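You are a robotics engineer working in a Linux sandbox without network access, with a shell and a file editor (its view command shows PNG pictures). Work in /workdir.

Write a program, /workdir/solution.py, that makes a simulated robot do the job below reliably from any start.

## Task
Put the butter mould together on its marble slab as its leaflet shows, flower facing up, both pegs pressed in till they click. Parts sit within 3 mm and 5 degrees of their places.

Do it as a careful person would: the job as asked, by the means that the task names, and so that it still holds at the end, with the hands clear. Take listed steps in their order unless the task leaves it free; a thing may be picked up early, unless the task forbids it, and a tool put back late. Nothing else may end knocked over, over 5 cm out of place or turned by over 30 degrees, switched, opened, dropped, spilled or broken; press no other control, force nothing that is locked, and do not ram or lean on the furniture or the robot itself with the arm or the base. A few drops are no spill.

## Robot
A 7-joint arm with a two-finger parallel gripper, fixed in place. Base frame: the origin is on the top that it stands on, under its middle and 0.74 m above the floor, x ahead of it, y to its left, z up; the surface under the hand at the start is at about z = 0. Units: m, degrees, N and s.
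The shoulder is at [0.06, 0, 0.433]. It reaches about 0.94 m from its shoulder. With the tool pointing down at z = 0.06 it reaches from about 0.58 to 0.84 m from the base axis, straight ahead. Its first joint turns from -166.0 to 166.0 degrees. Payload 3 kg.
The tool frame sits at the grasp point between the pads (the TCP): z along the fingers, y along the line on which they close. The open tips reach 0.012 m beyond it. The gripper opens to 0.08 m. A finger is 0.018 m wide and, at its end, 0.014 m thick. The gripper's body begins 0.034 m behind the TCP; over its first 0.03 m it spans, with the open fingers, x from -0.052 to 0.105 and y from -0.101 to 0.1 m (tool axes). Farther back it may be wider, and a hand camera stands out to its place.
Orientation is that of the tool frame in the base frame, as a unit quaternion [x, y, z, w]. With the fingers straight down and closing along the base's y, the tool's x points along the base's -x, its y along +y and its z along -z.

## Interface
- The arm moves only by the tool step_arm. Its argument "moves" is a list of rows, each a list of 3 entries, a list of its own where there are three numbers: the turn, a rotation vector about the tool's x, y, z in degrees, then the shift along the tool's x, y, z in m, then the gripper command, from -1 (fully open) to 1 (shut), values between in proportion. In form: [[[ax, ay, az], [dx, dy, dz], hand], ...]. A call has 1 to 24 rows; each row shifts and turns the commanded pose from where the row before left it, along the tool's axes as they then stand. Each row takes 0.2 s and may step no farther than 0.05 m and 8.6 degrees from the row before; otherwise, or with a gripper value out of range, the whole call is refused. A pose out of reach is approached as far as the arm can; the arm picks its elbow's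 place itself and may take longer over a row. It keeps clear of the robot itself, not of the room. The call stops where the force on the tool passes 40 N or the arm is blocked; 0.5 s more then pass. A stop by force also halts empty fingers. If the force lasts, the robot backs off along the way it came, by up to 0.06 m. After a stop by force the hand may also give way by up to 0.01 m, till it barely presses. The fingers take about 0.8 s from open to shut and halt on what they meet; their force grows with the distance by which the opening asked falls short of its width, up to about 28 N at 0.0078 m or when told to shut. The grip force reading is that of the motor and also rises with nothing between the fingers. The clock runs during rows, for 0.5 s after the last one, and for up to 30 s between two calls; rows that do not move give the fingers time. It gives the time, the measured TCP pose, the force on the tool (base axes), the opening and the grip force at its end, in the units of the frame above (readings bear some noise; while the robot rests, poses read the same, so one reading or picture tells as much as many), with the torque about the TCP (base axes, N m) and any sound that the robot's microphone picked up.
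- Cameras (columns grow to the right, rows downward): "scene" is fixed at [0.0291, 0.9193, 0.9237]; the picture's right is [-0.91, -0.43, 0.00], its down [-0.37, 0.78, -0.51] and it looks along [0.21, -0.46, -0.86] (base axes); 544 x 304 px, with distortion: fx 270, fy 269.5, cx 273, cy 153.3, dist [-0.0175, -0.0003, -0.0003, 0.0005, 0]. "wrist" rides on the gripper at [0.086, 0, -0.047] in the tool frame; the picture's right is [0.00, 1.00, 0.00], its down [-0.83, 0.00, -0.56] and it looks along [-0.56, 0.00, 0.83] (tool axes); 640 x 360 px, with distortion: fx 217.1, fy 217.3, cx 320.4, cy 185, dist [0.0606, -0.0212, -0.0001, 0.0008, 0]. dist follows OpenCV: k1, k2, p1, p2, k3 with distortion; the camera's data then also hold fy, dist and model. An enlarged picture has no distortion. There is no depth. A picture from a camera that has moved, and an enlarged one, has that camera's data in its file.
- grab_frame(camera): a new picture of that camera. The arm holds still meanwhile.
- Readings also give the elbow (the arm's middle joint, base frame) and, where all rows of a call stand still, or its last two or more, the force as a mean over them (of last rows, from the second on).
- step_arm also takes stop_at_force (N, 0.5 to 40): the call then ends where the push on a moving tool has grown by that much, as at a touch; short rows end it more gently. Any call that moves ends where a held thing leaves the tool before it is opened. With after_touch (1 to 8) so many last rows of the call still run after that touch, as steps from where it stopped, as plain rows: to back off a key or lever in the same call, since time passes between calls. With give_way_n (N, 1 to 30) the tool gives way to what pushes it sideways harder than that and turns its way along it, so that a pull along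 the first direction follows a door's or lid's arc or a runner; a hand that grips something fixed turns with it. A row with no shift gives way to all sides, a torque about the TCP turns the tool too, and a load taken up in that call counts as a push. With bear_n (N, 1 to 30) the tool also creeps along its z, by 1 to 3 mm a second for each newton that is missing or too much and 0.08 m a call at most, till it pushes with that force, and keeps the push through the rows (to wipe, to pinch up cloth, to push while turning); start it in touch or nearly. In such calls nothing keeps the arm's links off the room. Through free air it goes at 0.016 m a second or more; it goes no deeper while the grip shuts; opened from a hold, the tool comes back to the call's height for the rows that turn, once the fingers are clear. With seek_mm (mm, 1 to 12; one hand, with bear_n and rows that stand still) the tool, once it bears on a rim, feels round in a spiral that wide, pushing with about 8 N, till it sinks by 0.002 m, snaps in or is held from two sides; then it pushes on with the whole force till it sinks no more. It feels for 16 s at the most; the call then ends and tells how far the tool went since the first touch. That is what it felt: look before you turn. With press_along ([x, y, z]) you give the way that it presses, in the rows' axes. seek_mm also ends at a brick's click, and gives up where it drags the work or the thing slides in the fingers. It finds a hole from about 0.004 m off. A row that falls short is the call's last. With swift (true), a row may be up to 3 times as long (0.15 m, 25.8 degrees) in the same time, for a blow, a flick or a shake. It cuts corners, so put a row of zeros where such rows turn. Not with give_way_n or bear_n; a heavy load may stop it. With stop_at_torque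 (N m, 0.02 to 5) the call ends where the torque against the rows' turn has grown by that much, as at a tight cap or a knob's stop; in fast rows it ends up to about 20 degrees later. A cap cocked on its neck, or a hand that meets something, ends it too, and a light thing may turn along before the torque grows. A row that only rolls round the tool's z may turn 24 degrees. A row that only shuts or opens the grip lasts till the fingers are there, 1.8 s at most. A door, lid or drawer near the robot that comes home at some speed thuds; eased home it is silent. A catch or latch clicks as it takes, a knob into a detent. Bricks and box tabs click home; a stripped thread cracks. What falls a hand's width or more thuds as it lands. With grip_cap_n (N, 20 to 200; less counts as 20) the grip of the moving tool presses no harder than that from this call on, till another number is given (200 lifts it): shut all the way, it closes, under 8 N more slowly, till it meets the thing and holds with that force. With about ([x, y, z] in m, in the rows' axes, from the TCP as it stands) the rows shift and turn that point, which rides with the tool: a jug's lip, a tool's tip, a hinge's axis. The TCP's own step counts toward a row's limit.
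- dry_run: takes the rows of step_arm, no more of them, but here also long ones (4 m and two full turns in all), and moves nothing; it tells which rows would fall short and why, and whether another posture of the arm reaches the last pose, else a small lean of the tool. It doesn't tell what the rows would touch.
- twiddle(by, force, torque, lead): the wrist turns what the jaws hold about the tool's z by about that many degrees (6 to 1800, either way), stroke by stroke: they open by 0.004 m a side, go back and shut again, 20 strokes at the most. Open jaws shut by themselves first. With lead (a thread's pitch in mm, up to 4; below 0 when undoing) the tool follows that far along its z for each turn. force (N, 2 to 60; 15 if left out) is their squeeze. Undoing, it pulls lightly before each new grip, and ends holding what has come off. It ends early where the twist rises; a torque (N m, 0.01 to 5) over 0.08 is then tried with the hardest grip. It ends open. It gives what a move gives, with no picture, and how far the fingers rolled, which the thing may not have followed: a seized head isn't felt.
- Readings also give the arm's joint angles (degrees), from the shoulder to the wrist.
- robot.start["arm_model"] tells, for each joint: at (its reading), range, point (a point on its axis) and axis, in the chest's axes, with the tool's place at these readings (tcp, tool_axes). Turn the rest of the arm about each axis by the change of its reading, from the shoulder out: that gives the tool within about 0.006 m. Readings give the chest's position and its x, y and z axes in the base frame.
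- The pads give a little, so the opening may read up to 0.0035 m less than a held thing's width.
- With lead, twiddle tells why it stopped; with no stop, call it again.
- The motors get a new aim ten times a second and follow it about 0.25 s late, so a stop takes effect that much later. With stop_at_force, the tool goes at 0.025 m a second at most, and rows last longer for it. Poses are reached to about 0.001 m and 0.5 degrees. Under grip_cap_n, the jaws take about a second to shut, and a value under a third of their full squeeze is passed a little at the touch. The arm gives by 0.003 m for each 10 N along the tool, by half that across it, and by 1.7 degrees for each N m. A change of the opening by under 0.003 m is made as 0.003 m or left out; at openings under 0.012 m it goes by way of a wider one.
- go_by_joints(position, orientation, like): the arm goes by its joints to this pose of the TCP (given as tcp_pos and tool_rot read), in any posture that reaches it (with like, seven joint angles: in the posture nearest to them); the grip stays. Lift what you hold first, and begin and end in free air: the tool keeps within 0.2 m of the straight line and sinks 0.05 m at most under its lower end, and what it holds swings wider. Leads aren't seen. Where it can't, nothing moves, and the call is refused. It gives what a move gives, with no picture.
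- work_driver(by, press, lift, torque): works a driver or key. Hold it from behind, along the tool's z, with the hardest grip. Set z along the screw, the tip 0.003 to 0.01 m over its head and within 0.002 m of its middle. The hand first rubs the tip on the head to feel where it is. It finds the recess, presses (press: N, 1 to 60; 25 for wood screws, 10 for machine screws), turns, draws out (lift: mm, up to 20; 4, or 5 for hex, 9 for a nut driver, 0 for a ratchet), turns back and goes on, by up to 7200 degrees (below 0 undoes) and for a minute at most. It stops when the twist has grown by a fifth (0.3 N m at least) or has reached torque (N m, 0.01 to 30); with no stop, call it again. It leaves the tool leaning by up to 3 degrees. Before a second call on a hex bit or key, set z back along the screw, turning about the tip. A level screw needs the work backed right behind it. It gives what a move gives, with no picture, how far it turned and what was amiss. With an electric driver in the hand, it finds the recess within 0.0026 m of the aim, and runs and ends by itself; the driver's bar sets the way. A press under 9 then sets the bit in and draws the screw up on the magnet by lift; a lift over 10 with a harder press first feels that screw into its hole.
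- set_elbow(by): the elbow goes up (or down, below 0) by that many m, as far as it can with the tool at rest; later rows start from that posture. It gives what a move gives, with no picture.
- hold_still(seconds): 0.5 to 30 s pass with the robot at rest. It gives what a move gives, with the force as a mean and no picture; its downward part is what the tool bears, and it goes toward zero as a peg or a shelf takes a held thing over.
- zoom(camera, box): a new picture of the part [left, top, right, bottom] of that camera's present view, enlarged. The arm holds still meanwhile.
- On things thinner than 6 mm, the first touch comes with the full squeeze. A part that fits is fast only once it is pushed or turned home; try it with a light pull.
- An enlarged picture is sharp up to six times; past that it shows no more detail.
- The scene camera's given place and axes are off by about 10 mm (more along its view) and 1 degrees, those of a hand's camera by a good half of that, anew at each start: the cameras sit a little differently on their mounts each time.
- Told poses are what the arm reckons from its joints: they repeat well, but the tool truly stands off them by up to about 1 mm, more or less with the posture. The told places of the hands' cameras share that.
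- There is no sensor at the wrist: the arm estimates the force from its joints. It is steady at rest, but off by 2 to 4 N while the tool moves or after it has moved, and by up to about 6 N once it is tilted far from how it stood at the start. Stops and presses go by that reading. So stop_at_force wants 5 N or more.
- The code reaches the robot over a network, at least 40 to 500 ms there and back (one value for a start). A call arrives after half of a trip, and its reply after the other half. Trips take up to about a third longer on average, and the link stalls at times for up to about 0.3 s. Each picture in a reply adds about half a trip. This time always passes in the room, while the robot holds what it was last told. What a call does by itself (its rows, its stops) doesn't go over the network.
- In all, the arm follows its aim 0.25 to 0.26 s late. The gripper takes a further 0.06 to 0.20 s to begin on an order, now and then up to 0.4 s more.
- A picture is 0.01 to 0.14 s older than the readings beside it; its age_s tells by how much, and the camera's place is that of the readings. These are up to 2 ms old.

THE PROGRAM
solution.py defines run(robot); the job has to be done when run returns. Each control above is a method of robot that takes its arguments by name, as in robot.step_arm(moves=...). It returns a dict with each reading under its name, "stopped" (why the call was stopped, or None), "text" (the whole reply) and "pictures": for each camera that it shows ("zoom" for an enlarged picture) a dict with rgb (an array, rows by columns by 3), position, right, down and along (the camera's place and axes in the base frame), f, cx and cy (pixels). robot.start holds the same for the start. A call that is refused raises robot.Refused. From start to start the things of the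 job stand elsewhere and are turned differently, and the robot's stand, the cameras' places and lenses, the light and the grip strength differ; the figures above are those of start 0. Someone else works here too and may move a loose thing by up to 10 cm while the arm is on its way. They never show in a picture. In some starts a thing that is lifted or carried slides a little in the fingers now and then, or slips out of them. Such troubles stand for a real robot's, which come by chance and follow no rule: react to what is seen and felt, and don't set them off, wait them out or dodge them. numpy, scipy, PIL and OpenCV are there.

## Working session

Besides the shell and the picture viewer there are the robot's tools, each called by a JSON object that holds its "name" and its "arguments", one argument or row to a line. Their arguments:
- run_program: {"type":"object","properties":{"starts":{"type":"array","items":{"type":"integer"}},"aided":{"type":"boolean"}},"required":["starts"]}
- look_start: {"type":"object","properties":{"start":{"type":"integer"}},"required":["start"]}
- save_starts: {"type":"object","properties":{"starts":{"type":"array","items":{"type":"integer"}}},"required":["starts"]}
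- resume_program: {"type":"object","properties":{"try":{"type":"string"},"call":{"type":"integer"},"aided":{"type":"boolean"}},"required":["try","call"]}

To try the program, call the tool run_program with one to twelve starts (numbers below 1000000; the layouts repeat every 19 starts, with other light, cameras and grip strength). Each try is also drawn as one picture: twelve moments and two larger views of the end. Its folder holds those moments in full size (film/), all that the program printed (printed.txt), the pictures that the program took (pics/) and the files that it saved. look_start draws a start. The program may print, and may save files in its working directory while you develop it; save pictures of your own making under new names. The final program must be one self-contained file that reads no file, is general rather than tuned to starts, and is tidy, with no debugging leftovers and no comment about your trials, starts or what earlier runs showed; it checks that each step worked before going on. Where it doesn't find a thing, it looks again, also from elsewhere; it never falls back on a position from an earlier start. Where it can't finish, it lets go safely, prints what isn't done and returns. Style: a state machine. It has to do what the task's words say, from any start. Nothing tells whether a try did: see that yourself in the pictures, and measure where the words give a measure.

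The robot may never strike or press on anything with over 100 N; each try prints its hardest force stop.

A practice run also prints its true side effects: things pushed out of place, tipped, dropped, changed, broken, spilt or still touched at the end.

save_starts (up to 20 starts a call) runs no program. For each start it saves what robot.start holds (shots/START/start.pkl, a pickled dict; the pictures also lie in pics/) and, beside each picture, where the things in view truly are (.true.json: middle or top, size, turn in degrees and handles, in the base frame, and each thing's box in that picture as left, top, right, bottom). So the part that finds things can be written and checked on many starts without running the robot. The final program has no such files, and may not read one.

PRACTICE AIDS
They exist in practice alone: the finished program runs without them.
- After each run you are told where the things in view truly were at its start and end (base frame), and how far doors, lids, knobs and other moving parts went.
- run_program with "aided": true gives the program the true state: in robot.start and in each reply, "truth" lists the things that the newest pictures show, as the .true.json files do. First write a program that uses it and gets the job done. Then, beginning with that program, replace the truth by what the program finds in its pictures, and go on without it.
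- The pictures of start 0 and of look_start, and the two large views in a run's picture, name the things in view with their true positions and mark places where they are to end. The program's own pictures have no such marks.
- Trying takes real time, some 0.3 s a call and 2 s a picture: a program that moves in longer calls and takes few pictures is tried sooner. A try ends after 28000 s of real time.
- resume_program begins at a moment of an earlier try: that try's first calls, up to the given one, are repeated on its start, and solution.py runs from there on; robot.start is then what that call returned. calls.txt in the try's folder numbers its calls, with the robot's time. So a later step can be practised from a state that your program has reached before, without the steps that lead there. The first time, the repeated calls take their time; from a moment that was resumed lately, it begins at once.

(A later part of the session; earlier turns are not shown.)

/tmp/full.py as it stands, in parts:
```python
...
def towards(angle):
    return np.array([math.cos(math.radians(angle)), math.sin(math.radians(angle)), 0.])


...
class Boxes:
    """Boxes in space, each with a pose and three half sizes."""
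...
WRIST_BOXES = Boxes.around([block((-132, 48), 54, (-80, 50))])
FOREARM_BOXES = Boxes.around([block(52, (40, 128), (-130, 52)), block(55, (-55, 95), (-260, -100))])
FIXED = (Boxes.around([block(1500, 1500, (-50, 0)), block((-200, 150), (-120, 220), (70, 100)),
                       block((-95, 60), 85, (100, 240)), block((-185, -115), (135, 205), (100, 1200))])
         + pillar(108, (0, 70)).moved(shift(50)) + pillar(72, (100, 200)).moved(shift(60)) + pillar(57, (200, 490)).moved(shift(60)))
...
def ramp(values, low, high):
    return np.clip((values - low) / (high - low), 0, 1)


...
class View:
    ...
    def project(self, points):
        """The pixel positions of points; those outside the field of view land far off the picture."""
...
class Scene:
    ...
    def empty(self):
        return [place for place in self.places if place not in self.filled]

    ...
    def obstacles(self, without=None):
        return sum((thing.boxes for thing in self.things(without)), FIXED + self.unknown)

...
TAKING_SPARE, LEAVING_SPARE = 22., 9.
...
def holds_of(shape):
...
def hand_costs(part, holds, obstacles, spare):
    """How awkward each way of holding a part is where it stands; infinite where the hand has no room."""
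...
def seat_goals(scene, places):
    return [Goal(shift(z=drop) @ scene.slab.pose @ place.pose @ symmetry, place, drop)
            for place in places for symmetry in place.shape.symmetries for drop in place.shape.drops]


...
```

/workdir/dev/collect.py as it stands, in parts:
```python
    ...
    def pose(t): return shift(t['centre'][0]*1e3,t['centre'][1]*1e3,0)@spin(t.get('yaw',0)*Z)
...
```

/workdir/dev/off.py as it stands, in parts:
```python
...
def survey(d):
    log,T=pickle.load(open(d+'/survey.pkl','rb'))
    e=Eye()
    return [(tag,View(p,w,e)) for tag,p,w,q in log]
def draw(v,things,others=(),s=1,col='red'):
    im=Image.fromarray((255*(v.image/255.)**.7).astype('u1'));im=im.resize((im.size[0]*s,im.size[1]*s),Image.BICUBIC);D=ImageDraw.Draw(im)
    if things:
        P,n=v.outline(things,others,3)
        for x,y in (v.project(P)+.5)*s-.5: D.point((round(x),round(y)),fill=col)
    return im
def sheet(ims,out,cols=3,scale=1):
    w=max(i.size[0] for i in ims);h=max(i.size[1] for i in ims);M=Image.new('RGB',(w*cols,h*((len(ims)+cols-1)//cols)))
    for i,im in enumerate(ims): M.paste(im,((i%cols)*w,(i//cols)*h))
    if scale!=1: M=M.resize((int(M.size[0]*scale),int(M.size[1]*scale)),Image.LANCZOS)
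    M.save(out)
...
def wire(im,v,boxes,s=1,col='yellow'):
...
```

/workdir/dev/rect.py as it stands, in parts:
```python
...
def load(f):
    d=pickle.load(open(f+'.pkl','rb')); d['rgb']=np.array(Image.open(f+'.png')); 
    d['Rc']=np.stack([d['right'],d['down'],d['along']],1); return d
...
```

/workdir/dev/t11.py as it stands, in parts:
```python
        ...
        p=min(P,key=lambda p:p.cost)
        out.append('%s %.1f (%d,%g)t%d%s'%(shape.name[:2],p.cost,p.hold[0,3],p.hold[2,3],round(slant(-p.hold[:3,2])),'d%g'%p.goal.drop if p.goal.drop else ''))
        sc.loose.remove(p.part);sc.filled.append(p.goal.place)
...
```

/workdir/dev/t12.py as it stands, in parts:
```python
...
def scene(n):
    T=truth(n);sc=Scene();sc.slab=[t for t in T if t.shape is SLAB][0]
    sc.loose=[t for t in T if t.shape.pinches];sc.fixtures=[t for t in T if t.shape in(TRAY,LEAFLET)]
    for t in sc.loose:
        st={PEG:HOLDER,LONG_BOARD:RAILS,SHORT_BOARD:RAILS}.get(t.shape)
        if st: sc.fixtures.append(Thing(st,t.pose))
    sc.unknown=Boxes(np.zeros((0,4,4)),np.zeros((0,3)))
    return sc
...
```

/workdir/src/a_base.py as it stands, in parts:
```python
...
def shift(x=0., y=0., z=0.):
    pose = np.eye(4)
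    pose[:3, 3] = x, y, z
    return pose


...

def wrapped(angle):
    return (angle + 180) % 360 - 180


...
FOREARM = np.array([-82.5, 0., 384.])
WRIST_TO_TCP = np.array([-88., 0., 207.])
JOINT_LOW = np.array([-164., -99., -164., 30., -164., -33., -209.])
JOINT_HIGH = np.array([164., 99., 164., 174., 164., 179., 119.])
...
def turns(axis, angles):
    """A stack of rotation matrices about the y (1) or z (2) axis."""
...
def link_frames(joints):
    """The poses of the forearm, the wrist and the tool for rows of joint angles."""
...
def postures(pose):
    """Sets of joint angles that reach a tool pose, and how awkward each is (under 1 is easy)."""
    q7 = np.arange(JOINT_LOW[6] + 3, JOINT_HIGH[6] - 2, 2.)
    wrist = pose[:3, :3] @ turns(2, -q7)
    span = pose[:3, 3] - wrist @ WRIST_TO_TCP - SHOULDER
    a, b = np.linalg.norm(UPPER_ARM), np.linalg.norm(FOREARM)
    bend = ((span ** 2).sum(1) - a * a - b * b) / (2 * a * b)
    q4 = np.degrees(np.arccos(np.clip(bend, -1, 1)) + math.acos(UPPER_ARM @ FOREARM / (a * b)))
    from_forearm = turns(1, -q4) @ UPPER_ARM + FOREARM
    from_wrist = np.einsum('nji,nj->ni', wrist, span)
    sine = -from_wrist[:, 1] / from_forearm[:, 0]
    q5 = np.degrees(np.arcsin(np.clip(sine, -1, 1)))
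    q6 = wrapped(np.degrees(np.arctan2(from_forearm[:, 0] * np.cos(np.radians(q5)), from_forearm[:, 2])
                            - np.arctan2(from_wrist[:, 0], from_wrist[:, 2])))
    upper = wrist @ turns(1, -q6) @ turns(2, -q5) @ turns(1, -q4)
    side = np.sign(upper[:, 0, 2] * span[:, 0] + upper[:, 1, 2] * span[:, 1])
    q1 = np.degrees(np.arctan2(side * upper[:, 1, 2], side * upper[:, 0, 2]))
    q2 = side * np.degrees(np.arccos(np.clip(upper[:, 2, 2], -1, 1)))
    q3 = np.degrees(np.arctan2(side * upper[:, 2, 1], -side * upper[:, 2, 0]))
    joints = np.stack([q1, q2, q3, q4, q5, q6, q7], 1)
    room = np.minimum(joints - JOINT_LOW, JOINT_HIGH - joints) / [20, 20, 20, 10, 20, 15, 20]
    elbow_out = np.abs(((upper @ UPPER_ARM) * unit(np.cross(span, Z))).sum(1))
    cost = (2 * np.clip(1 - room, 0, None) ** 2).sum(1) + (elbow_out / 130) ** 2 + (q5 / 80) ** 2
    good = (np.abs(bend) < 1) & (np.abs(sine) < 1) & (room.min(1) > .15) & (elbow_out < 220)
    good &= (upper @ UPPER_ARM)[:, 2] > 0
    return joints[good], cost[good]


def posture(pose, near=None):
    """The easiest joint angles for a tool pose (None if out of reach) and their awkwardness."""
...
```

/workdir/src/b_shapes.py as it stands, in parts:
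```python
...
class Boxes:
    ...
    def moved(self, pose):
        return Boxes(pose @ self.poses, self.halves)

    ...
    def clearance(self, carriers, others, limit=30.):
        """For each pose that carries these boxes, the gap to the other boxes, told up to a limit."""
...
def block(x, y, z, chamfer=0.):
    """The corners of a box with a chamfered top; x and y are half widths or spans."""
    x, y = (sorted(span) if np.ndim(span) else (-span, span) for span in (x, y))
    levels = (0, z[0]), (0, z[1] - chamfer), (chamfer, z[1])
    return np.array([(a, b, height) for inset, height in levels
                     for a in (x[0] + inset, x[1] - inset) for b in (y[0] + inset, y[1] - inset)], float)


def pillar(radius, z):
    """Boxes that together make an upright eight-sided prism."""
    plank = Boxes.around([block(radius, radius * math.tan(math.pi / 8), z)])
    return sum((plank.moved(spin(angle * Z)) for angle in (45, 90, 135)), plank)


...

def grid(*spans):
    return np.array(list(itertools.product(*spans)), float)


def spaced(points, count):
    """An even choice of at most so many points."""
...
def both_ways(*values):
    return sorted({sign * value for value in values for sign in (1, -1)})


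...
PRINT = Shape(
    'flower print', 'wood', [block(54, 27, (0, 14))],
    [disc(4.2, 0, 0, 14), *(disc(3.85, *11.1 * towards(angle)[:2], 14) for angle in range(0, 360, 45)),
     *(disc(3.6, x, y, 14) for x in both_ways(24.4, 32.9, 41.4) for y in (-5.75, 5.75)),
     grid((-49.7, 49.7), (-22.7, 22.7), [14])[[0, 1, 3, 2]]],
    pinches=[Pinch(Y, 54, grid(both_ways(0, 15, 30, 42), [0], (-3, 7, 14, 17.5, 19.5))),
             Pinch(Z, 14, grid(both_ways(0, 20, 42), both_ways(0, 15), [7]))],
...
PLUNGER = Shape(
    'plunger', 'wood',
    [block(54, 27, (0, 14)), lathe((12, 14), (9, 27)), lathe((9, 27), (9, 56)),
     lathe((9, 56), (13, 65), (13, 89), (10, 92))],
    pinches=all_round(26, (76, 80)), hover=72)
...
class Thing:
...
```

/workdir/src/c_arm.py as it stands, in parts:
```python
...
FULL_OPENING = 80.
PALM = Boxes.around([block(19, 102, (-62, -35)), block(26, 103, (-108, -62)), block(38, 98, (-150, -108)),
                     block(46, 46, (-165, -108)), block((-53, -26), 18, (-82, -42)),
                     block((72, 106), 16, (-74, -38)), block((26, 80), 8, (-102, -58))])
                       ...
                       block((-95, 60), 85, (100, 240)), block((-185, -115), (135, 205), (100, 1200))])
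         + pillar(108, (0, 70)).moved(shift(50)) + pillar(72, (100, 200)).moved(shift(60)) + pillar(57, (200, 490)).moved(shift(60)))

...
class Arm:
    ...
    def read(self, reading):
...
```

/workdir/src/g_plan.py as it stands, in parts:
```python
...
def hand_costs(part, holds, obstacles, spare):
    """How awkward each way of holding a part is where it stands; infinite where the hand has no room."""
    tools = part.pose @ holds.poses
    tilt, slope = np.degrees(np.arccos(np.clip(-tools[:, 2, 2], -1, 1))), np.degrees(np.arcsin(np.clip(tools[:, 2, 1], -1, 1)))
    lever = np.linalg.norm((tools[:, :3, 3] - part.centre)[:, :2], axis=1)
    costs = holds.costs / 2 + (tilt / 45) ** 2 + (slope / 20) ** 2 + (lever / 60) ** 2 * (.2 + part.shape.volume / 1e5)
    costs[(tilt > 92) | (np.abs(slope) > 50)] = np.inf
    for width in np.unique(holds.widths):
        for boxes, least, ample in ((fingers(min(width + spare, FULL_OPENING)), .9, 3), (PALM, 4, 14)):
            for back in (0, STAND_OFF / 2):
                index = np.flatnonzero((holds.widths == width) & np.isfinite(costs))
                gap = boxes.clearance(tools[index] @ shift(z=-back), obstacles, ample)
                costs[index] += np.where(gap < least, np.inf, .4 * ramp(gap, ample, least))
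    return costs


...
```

```bash
cd /workdir; git add -A src dev/*.py >/dev/null 2>&1; git commit -qm wip; python - <<'EOF'
p='src/a_base.py'; s=open(p).read()
s=s.replace("    q7 = np.arange(JOINT_LOW[6] + 3, JOINT_HIGH[6] - 2, 2.)\n","    q7, flipped = grid(np.arange(JOINT_LOW[6] + 3, JOINT_HIGH[6] - 2, 2.), (0, 1)).T\n")
s=s.replace("    q5 = np.degrees(np.arcsin(np.clip(sine, -1, 1)))\n","    q5 = np.degrees(np.arcsin(np.clip(sine, -1, 1)))\n    q5 = np.where(flipped, wrapped(180 - q5), q5)\n")
s=s.replace("(q5 / 80) ** 2","(q5 / 110) ** 2")
s=s.replace('''def wrapped(angle):''','''def grid(*spans):
    return np.array(list(itertools.product(*spans)), float)


def wrapped(angle):''')
open(p,'w').write(s)
p='src/b_shapes.py'; s=open(p).read()
s=s.replace('''def grid(*spans):
    return np.array(list(itertools.product(*spans)), float)


''','')
open(p,'w').write(s)
EOF
cd dev; cat > t15.py <<'EOF'
from t12 import *
def best(tool,ob):
    J,c=postures(tool)
    if not len(J): return None
    f,w,_=link_frames(J);gap=np.minimum(FOREARM_BOXES.clearance(f,ob),WRIST_BOXES.clearance(w,ob))
    k=(c+3*ramp(gap,25,0)+100*(gap<0)).argmin();return J[k],c[k],gap[k]
for n in map(int,sys.argv[2:]):
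    sc=scene(n);t=[t for t in sc.loose if t.shape is PRINT][0]
    if sys.argv[1]=='1': sc.loose=[u for u in sc.loose if u.shape is not PLUNGER]
    H=holds_of(PRINT);ob=sc.obstacles(t);a=hand_costs(t,H,ob,TAKING_SPARE)
    b=np.array([hand_costs(Thing(PRINT,g.pose),H,ob,LEAVING_SPARE) for g in seat_goals(sc,sc.empty[:1])]).min(0)
    R=[]
    for i in np.flatnonzero(np.isfinite(a)):
        r=best(t.pose@H.poses[i],ob)
        if r: R.append((a[i]+r[1]+3*ramp(r[2],25,0)+(100 if r[2]<0 else 0),i,r))
    R.sort(key=lambda r:r[0]);print(n,np.isfinite(a).sum(),len(R))
    for c,i,(J,ci,gap) in R[:3]:
        tool=t.pose@H.poses[i];print('    %.1f hand %.1f put %.1f'%(c,a[i],b[i]),H.poses[i][:3,3],'z',tool[:3,2],'x',tool[:3,0],J.round(),'%.1f gap %.0f'%(ci,gap))
EOF
python t15.py 0 1 3 4 5 7 8 10 13 14 16 18; echo; python t15.py 1 1 3 4 5 7 8 10 13 14 16 18
```

```text
1 0 0
3 0 0
4 0 0
5 0 0
7 0 0
8 40 40
    1.2 hand 1.2 put inf [42.  0. 14.] z [ 0.   -0.17 -0.98] x [ 0.   -0.98  0.17] [ 48.  42.  -1. 164.  18. -19. -60.] 0.1 gap 30
    1.4 hand 1.3 put 1.0 [42.   0.  17.5] z [ 0.   -0.17 -0.98] x [ 0.   -0.98  0.17] [ 48.  41.  -1. 165.  18. -19. -60.] 0.1 gap 30
    1.6 hand 1.5 put 1.0 [42.   0.  19.5] z [ 0.   -0.17 -0.98] x [ 0.   -0.98  0.17] [ 47.  40.  -0. 165.  21. -19. -62.] 0.1 gap 30
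10 8 8
    1.7 hand 1.1 put inf [-30.   0.  14.] z [-0.35 -0.35 -0.87] x [-0.61 -0.61  0.5 ] [  15.   51.   -9.  158.   66.  -11. -100.] 0.6 gap 28
    2.0 hand 1.3 put inf [-42.   0.  14.] z [-0.35 -0.35 -0.87] x [-0.61 -0.61  0.5 ] [ 21.  51. -13. 159.  57.  -8. -90.] 0.7 gap 27
    2.0 hand 1.4 put inf [-30.    0.   17.5] z [-0.35 -0.35 -0.87] x [-0.61 -0.61  0.5 ] [ 17.  51. -10. 159.  64. -10. -98.] 0.6 gap 26
13 0 0
14 0 0
16 10 10
    0.9 hand 0.6 put 0.8 [30.   0.  17.5] z [ 0.12  0.12 -0.98] x [0.7  0.7  0.17] [-86.  42.   5. 166. -13. -22.  64.] 0.3 gap 28
    0.9 hand 0.6 put 0.8 [30.   0.  17.5] z [ 0.12  0.12 -0.98] x [-0.7  -0.7  -0.17] [ -86.   42.    5.  166.  -13.  -22. -116.] 0.3 gap 28
    1.0 hand 0.7 put 0.7 [30.   0.  19.5] z [ 0.12  0.12 -0.98] x [-0.7  -0.7  -0.17] [ -85.   41.    4.  166.  -15.  -22. -114.] 0.3 gap 25
18 10 10
    2.8 hand 1.6 put 1.0 [42.   0.  17.5] z [ 0.13  0.12 -0.98] x [0.73 0.66 0.17] [-69.  38.  -4. 152. 118.  13. -54.] 1.2 gap 30
    2.9 hand 1.8 put 1.0 [42.   0.  19.5] z [ 0.13  0.12 -0.98] x [0.73 0.66 0.17] [-70.  38.  -4. 153. 118.  13. -54.] 1.2 gap 30
    3.1 hand 1.6 put 1.0 [42.   0.  17.5] z [ 0.13  0.12 -0.98] x [-0.73 -0.66 -0.17] [-126.   44.   12.  149. -126.    5.  -32.] 1.5 gap 30

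1 0 0
3 26 26
    0.9 hand 0.6 put 0.8 [30.   0.  17.5] z [ 0.12  0.12 -0.98] x [0.7  0.7  0.17] [-86.  42.   5. 166. -13. -22.  64.] 0.3 gap 28
    1.0 hand 0.7 put 0.7 [30.   0.  19.5] z [ 0.12  0.12 -0.98] x [0.7  0.7  0.17] [-85.  41.   4. 166. -15. -22.  66.] 0.3 gap 25
    1.1 hand 0.8 put 0.8 [30.   0.  17.5] z [ 0.12  0.12 -0.98] x [-0.7  -0.7  -0.17] [ -86.   42.    5.  166.  -13.  -22. -116.] 0.3 gap 28
4 14 14
    1.5 hand 0.6 put inf [30.  0. 14.] z [ 0.12  0.13 -0.98] x [0.66 0.73 0.17] [-85.  43.   3. 167. -14. -24.  62.] 0.5 gap 22
    1.6 hand 0.8 put inf [30.  0. 14.] z [ 0.12  0.13 -0.98] x [-0.66 -0.73 -0.17] [ -85.   43.    3.  167.  -14.  -24. -118.] 0.5 gap 22
    1.7 hand 0.8 put 0.8 [30.   0.  17.5] z [ 0.12  0.13 -0.98] x [0.66 0.73 0.17] [-85.  42.   3. 167. -14. -24.  62.] 0.5 gap 22
5 0 0
7 0 0
8 234 234
    0.7 hand 0.6 put inf [ 0.  0. 14.] z [ 0.   -0.17 -0.98] x [ 0.   -0.98  0.17] [ 56.  40.  -3. 161.  18. -13. -54.] 0.0 gap 30
    0.7 hand 0.7 put inf [15.  0. 14.] z [ 0.   -0.17 -0.98] x [ 0.   -0.98  0.17] [ 53.  40.  -2. 162.  18. -15. -56.] 0.0 gap 30
    0.7 hand 0.7 put inf [-15.   0.  14.] z [ 0.   -0.17 -0.98] x [ 0.   -0.98  0.17] [ 58.  39.  -4. 160.  18. -11. -52.] 0.0 gap 30
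10 8 8
    1.7 hand 1.1 put inf [-30.   0.  14.] z [-0.35 -0.35 -0.87] x [-0.61 -0.61  0.5 ] [  15.   51.   -9.  158.   66.  -11. -100.] 0.6 gap 28
    2.0 hand 1.3 put inf [-42.   0.  14.] z [-0.35 -0.35 -0.87] x [-0.61 -0.61  0.5 ] [ 21.  51. -13. 159.  57.  -8. -90.] 0.7 gap 27
    2.0 hand 1.4 put inf [-30.    0.   17.5] z [-0.35 -0.35 -0.87] x [-0.61 -0.61  0.5 ] [ 17.  51. -10. 159.  64. -10. -98.] 0.6 gap 26
13 96 96
    0.4 hand 0.3 put 0.5 [ 0.   0.  17.5] z [ 0.12  0.12 -0.98] x [0.7  0.7  0.17] [-88.  41.   2. 164. -19. -20.  66.] 0.1 gap 26
    0.4 hand 0.4 put 0.6 [15.   0.  17.5] z [ 0.12  0.12 -0.98] x [0.7  0.7  0.17] [-91.  40.   2. 163. -19. -18.  64.] 0.0 gap 30
    0.5 hand 0.5 put 0.6 [15.   0.  17.5] z [ 0.12  0.12 -0.98] x [-0.7  -0.7  -0.17] [ -91.   40.    2.  163.  -19.  -18. -116.] 0.0 gap 30
14 0 0
16 26 26
    0.9 hand 0.6 put 0.8 [30.   0.  17.5] z [ 0.12  0.12 -0.98] x [0.7  0.7  0.17] [-86.  42.   5. 166. -13. -22.  64.] 0.3 gap 28
    0.9 hand 0.6 put 0.8 [30.   0.  17.5] z [ 0.12  0.12 -0.98] x [-0.7  -0.7  -0.17] [ -86.   42.    5.  166.  -13.  -22. -116.] 0.3 gap 28
    1.0 hand 0.7 put 0.7 [30.   0.  19.5] z [ 0.12  0.12 -0.98] x [-0.7  -0.7  -0.17] [ -85.   41.    4.  166.  -15.  -22. -114.] 0.3 gap 25
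18 10 10
    2.8 hand 1.6 put 1.0 [42.   0.  17.5] z [ 0.13  0.12 -0.98] x [0.73 0.66 0.17] [-69.  38.  -4. 152. 118.  13. -54.] 1.2 gap 30
    2.9 hand 1.8 put 1.0 [42.   0.  19.5] z [ 0.13  0.12 -0.98] x [0.73 0.66 0.17] [-70.  38.  -4. 153. 118.  13. -54.] 1.2 gap 30
    3.1 hand 1.6 put 1.0 [42.   0.  17.5] z [ 0.13  0.12 -0.98] x [-0.73 -0.66 -0.17] [-126.   44.   12.  149. -126.    5.  -32.] 1.5 gap 30bash: git: command not found
```

```bash
cd /workdir; mkdir -p bak; cp -r src bak/src_2130; cd dev; cat > t13.py <<'EOF'
from off import *
M=pickle.load(open('/tmp/mounts.pkl','rb'));ims=[]
for d,idx in (('018_start3',(13,14)),('019_start7',(13,14,15,8))):
    S=survey('../runs/'+d);S[0][1].eye.mount=M[d]
    for i in idx:
        v=S[i][1];im=draw(v,[]);D=ImageDraw.Draw(im)
        wire(im,v,Boxes(FIXED.poses[1:2],FIXED.halves[1:2]))
        for c,r,z,col in ((0,130,10,'red'),(0,150,10,'cyan')):
            u=v.project(np.array([r*towards(a)+(c,0,z) for a in range(0,361,5)]))
            for a,b in zip(u,u[1:]):
                if min(*a,*b)>-3000: D.line([*a,*b],fill=col)
        ims.append(im)
sheet(ims,'/tmp/a.png',3)
EOF
python t13.py
```

```text
(no output)
```

View /tmp/a.png

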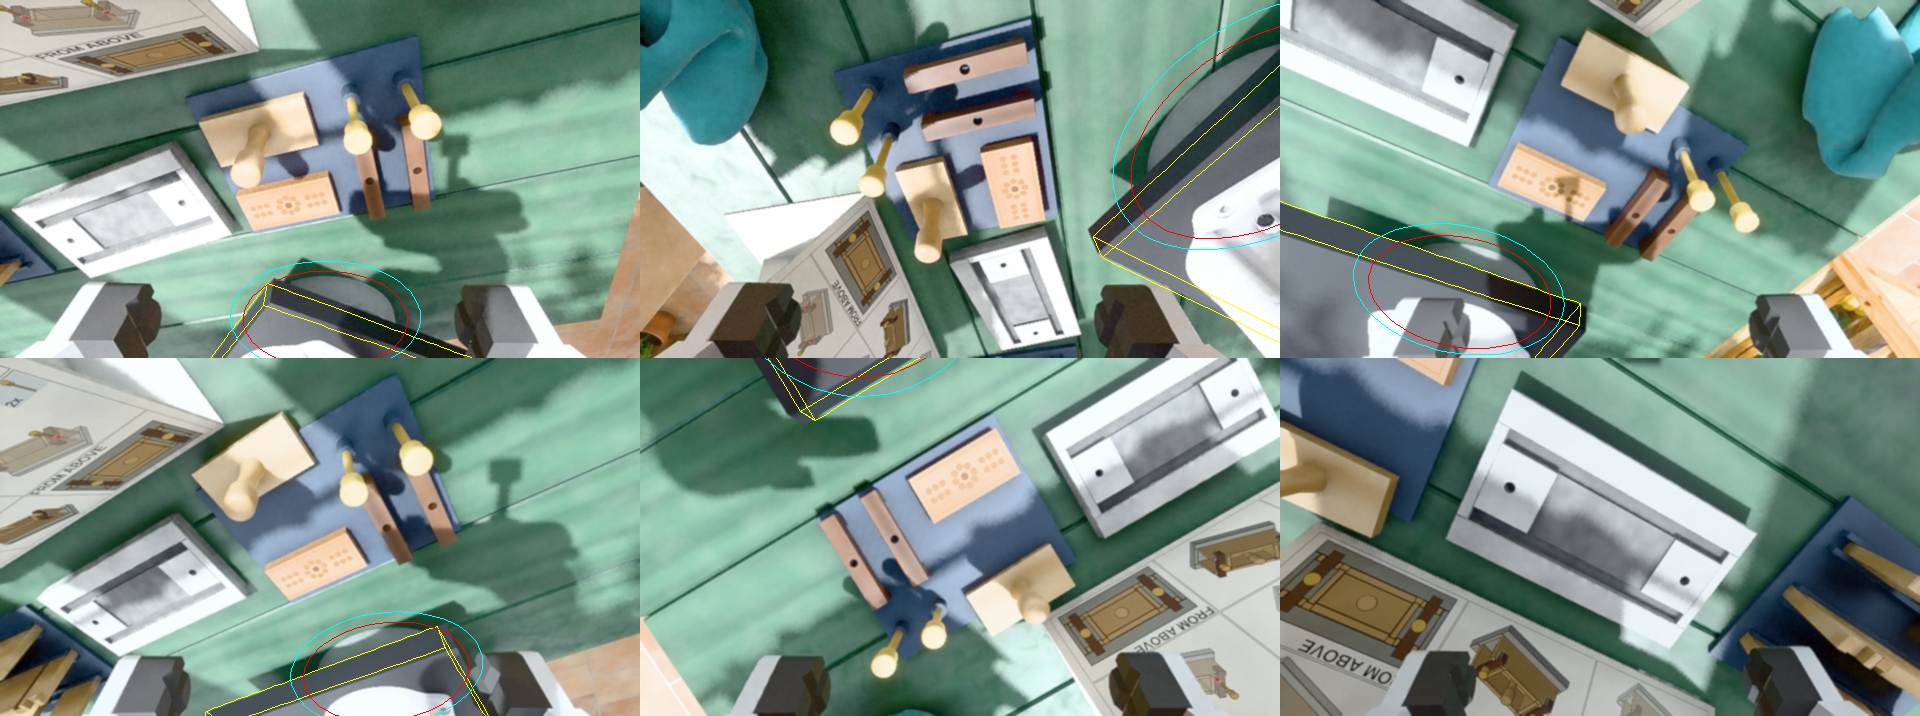

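```bash
cd /workdir; python - <<'EOF'
p='src/c_arm.py'; s=open(p).read()
s=s.replace("pillar(108, (0, 70)).moved(shift(50))","pillar(122, (0, 70))")
s=s.replace("block(19, 102, (-62, -35)), block(26, 103, (-108, -62))","block(19, 101, (-62, -35)), block(25, 102, (-108, -62))")
open(p,'w').write(s)
p='src/b_shapes.py'; s=open(p).read()
s=s.replace("both_ways(0, 15, 30, 42), [0], (-3, 7, 14, 17.5, 19.5)","both_ways(0, 15, 30, 40, 46), [0], (-3, 7, 14, 17.5, 19.5)")
open(p,'w').write(s)
p='src/g_plan.py'; s=open(p).read()
s=s.replace("(PALM, 4, 14)","(PALM, 2.5, 14)")
open(p,'w').write(s)
p='src/a_base.py'; s=open(p).read()
s=s.replace('''    upper = wrist @ turns(1, -q6) @ turns(2, -q5) @ turns(1, -q4)
''','''    forearm = wrist @ turns(1, -q6)
    upper = forearm @ turns(2, -q5) @ turns(1, -q4)
''')
s=s.replace('''    good = (np.abs(bend) < 1)''','''    from_column = np.linalg.norm((span[..., None] + forearm @ FOREARM_KNOBS.T)[:, :2], axis=1).min(1)
    cost += 2 * np.clip((150 - from_column) / 35, 0, None) ** 2
    good = (from_column > 120) & (np.abs(bend) < 1)''')
s=s.replace("WRIST_TO_TCP =","FOREARM_KNOBS = np.array([(0., 0., 0.), (0., 80., 0.), (0., 60., -110.), (0., 0., -230.)])\nWRIST_TO_TCP =")
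open(p,'w').write(s)
p='dev/t11.py'; s=open(p).read()
s=s.replace("'d%g'%p.goal.drop if p.goal.drop else '')","('d%g'%p.goal.drop if p.goal.drop else '')+''.join(' q%d'%q for q in (posture(p.part.pose@p.hold)[0][4],posture(p.goal.pose@p.hold)[0][4]) if abs(q)>70))")
open(p,'w').write(s)
EOF
cd dev; (python t11.py 0 1 2 3 4 5 6 7 8 9 | tail -10 > /tmp/o1 &  python t11.py 10 11 12 13 14 15 16 17 18 | tail -9 > /tmp/o2; wait; cat /tmp/o1 /tmp/o2)
```

```text
0 9s fl 2.2 (-40,17.5)t10d2 | lo 0.1 (0,66)t10 | lo 0.2 (0,66)t10 | sh 0.0 (0,58)t0 | sh 1.3 (10,64)t30 | yo 2.4 (-15,33)t10d5.5 | yo 2.9 (44,31)t10d3.5 | pe 2.0 (0,89)t0d9 | pe 2.1 (0,89)t0d9 | pl 0.0 (0,80)t0
1 17s flowe NONE | lo 1.3 (0,66)t0 | lo 1.6 (0,66)t0 q-132 | sh 1.4 (-10,58)t10 | sh 1.8 (0,58)t0 q132 | yo 3.4 (-15,33)t10d5.5 | yo 5.2 (0,33)t0d3.5 q137 q-126 | pe 3.1 (0,89)t10d12 | pe 4.4 (-3,89)t30d9 | pl 2.2 (0,76)t20
2 9s fl 2.3 (-40,17.5)t10d2 | lo 0.3 (0,66)t10 | lo 0.5 (15,66)t10 | sh 0.0 (0,58)t0 | sh 1.2 (10,64)t30 | yo 2.7 (0,33)t0d3.5 | yo 3.4 (15,31)t0d5.5 | pe 2.0 (0,89)t0d9 | pe 2.2 (0,89)t0d9 | pl 0.0 (0,80)t0
3 18s fl 4.3 (30,17.5)t10d2 | lo 0.4 (0,66)t0 | lo 1.5 (0,66)t0 q121 | sh 1.1 (0,58)t0 | sh 1.5 (-10,58)t10 | yo 2.3 (0,33)t0d3.5 | yo 3.6 (0,33)t10d5.5 | pe 3.1 (0,89)t0d9 | pe 3.4 (0,89)t20d9 | pl 1.3 (0,80)t10
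4 19s fl 4.2 (46,19.5)t0 q138 | lo 0.6 (0,66)t0 | lo 0.7 (0,66)t0 | sh 0.1 (0,58)t0 | sh 1.6 (0,58)t20 | yo 2.0 (0,33)t0d3.5 | yo 4.2 (15,33)t0d3.5 q116 | pe 2.0 (0,89)t0d9 | pe 4.0 (0,89)t20d12 | pl 1.5 (3,80)t0
5 12s fl 3.7 (30,17.5)t10d2 q129 | lo 0.2 (0,66)t0 | lo 1.3 (0,66)t0 | sh 0.4 (0,58)t0 | sh 1.5 (-10,58)t10 | yo 2.5 (0,33)t0d3.5 | yo 4.1 (0,33)t10d3.5 | pe 2.1 (0,89)t0d9 | pe 3.7 (0,89)t20d9 | pl 0.9 (0,80)t10
6 10s fl 2.2 (-40,17.5)t10d2 | lo 0.3 (0,66)t10 | long  NONE | sh 0.0 (0,58)t0 | sh 1.2 (0,58)t20 | yo 2.3 (0,33)t0d3.5 | yo 3.1 (15,31)t0d5.5 | pe 2.0 (0,89)t0d9 | pe 2.1 (0,89)t0d9 | pl 0.0 (0,80)t0
7 10s fl 3.2 (0,17.5)t10d2 q132 | lo 0.6 (0,66)t0 | lo 0.4 (0,66)t0 | sh 0.0 (0,58)t0 | sh 1.3 (0,58)t0 | yo 2.5 (0,33)t0d3.5 | yo 3.5 (-15,33)t10d5.5 | pe 2.0 (0,89)t0d9 | pe 3.4 (0,89)t10d12 | pl 0.6 (0,80)t0
8 9s fl 3.5 (15,17.5)t10d2 q141 | lo 0.4 (0,66)t0 | lo 0.1 (0,66)t0 | sh 0.0 (0,58)t0 | sh 0.0 (0,58)t0 | yo 3.4 (0,33)t0d3.5 q136 | yo 3.5 (0,33)t0d3.5 q139 | pe 2.4 (0,89)t0d9 | pe 2.5 (0,89)t0d9 | pl 0.0 (0,80)t0
9 21s fl 2.5 (15,19.5)t10 | lo 0.5 (0,66)t0 | lo 1.4 (0,66)t0 q-122 | sh 1.1 (0,58)t0 | sh 0.9 (0,58)t20 | yo 2.3 (0,33)t0d3.5 | yo 3.7 (0,33)t0d3.5 q109 | pe 3.0 (0,89)t0d9 | pe 4.1 (0,89)t20d9 | pl 1.5 (0,76)t10
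10 19s fl 4.2 (-40,17.5)t20d2 | lo 0.1 (0,66)t0 | lo 1.1 (0,66)t0 | sh 0.0 (0,58)t0 | sh 1.2 (0,58)t10 | yo 2.2 (0,33)t0d3.5 | yo 3.4 (0,33)t10d5.5 | pe 2.0 (0,89)t0d9 | pe 3.7 (0,89)t20d12 q87 | pl 1.4 (0,76)t0
11 9s fl 3.0 (-30,17.5)t10d2 | lo 0.5 (0,66)t0 | lo 0.0 (0,66)t0 | sh 0.0 (0,58)t0 | sh 0.0 (0,58)t0 | yo 3.4 (0,33)t0d3.5 q136 | yo 3.5 (0,33)t0d3.5 q139 | pe 2.4 (0,89)t0d9 | pe 2.5 (0,89)t0d9 | pl 0.0 (0,80)t0
12 10s fl 3.2 (0,17.5)t10d2 q132 | lo 0.1 (0,66)t0 | lo 5.4 (-42,66)t40 q107 | sh 0.1 (0,58)t0 | sh 0.8 (0,58)t10 | yo 2.5 (0,33)t0d3.5 | yo 3.3 (0,33)t10d5.5 | pe 2.0 (0,89)t0d9 | pe 3.7 (0,89)t10d12 | pl 1.2 (0,80)t0
13 19s fl 3.0 (40,17.5)t10d2 | lo 0.3 (0,66)t0 | lo 1.4 (0,66)t10 q123 | sh 0.9 (0,58)t0 | sh 1.1 (-10,58)t10 | yo 2.2 (15,33)t0d3.5 | yo 2.4 (-44,31)t10d3.5 | pe 2.8 (0,89)t0d9 | pe 3.5 (0,89)t20d9 | pl 1.0 (0,80)t10
14 10s fl 3.5 (15,19.5)t0 q-144 | lo 0.0 (0,66)t0 | lo 0.2 (0,66)t0 | sh 0.0 (0,58)t0 | sh 0.1 (0,58)t0 | yo 2.6 (0,33)t10d5.5 | yo 3.2 (0,33)t10d5.5 | pe 2.3 (0,89)t0d9 | pe 2.6 (0,89)t0d9 | pl 0.3 (0,80)t0
15 22s fl 2.6 (0,19.5)t10 | lo 0.9 (0,66)t0 | lo 1.4 (0,66)t0 q117 | sh 0.4 (0,58)t0 | sh 1.8 (0,58)t0 q131 | yo 1.9 (0,33)t0d3.5 | yo 3.6 (0,33)t0d3.5 q132 | pe 2.1 (0,89)t0d9 | pe 4.7 (0,89)t0d9 q-132 | pl 1.7 (-3,80)t10
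16 17s fl 3.7 (30,19.5)t10 | lo 0.1 (0,66)t0 | lo 1.5 (0,66)t10 q123 | sh 0.3 (0,58)t0 | sh 1.1 (0,58)t10 | yo 1.8 (-15,33)t0d3.5 | yo 3.1 (0,33)t10d5.5 | pe 2.1 (0,89)t0d9 | pe 3.9 (0,89)t10d12 | pl 0.5 (0,80)t10
17 10s fl 1.5 (-15,17.5)t10d2 | lo 0.3 (0,66)t0 | lo 0.2 (0,66)t10 | sh 0.0 (0,58)t0 | sh 0.6 (0,64)t20 | yo 2.3 (0,33)t0d3.5 | yo 3.1 (15,31)t0d5.5 | pe 2.0 (0,89)t0d9 | pe 2.1 (0,89)t0d9 | pl 0.0 (0,80)t0
18 22s fl 5.7 (46,19.5)t0 q-142 | lo 1.5 (0,66)t0 q-121 | lo 1.6 (0,66)t0 q-134 | sh 0.9 (0,58)t20 | sh 1.9 (-10,58)t0 q136 | yo 2.9 (0,33)t10d5.5 | yo 3.8 (15,33)t0d3.5 q-133 | pe 3.0 (0,89)t10d9 | pe 5.0 (0,89)t0d9 q-141 | pl 2.2 (0,76)t10 q144
```

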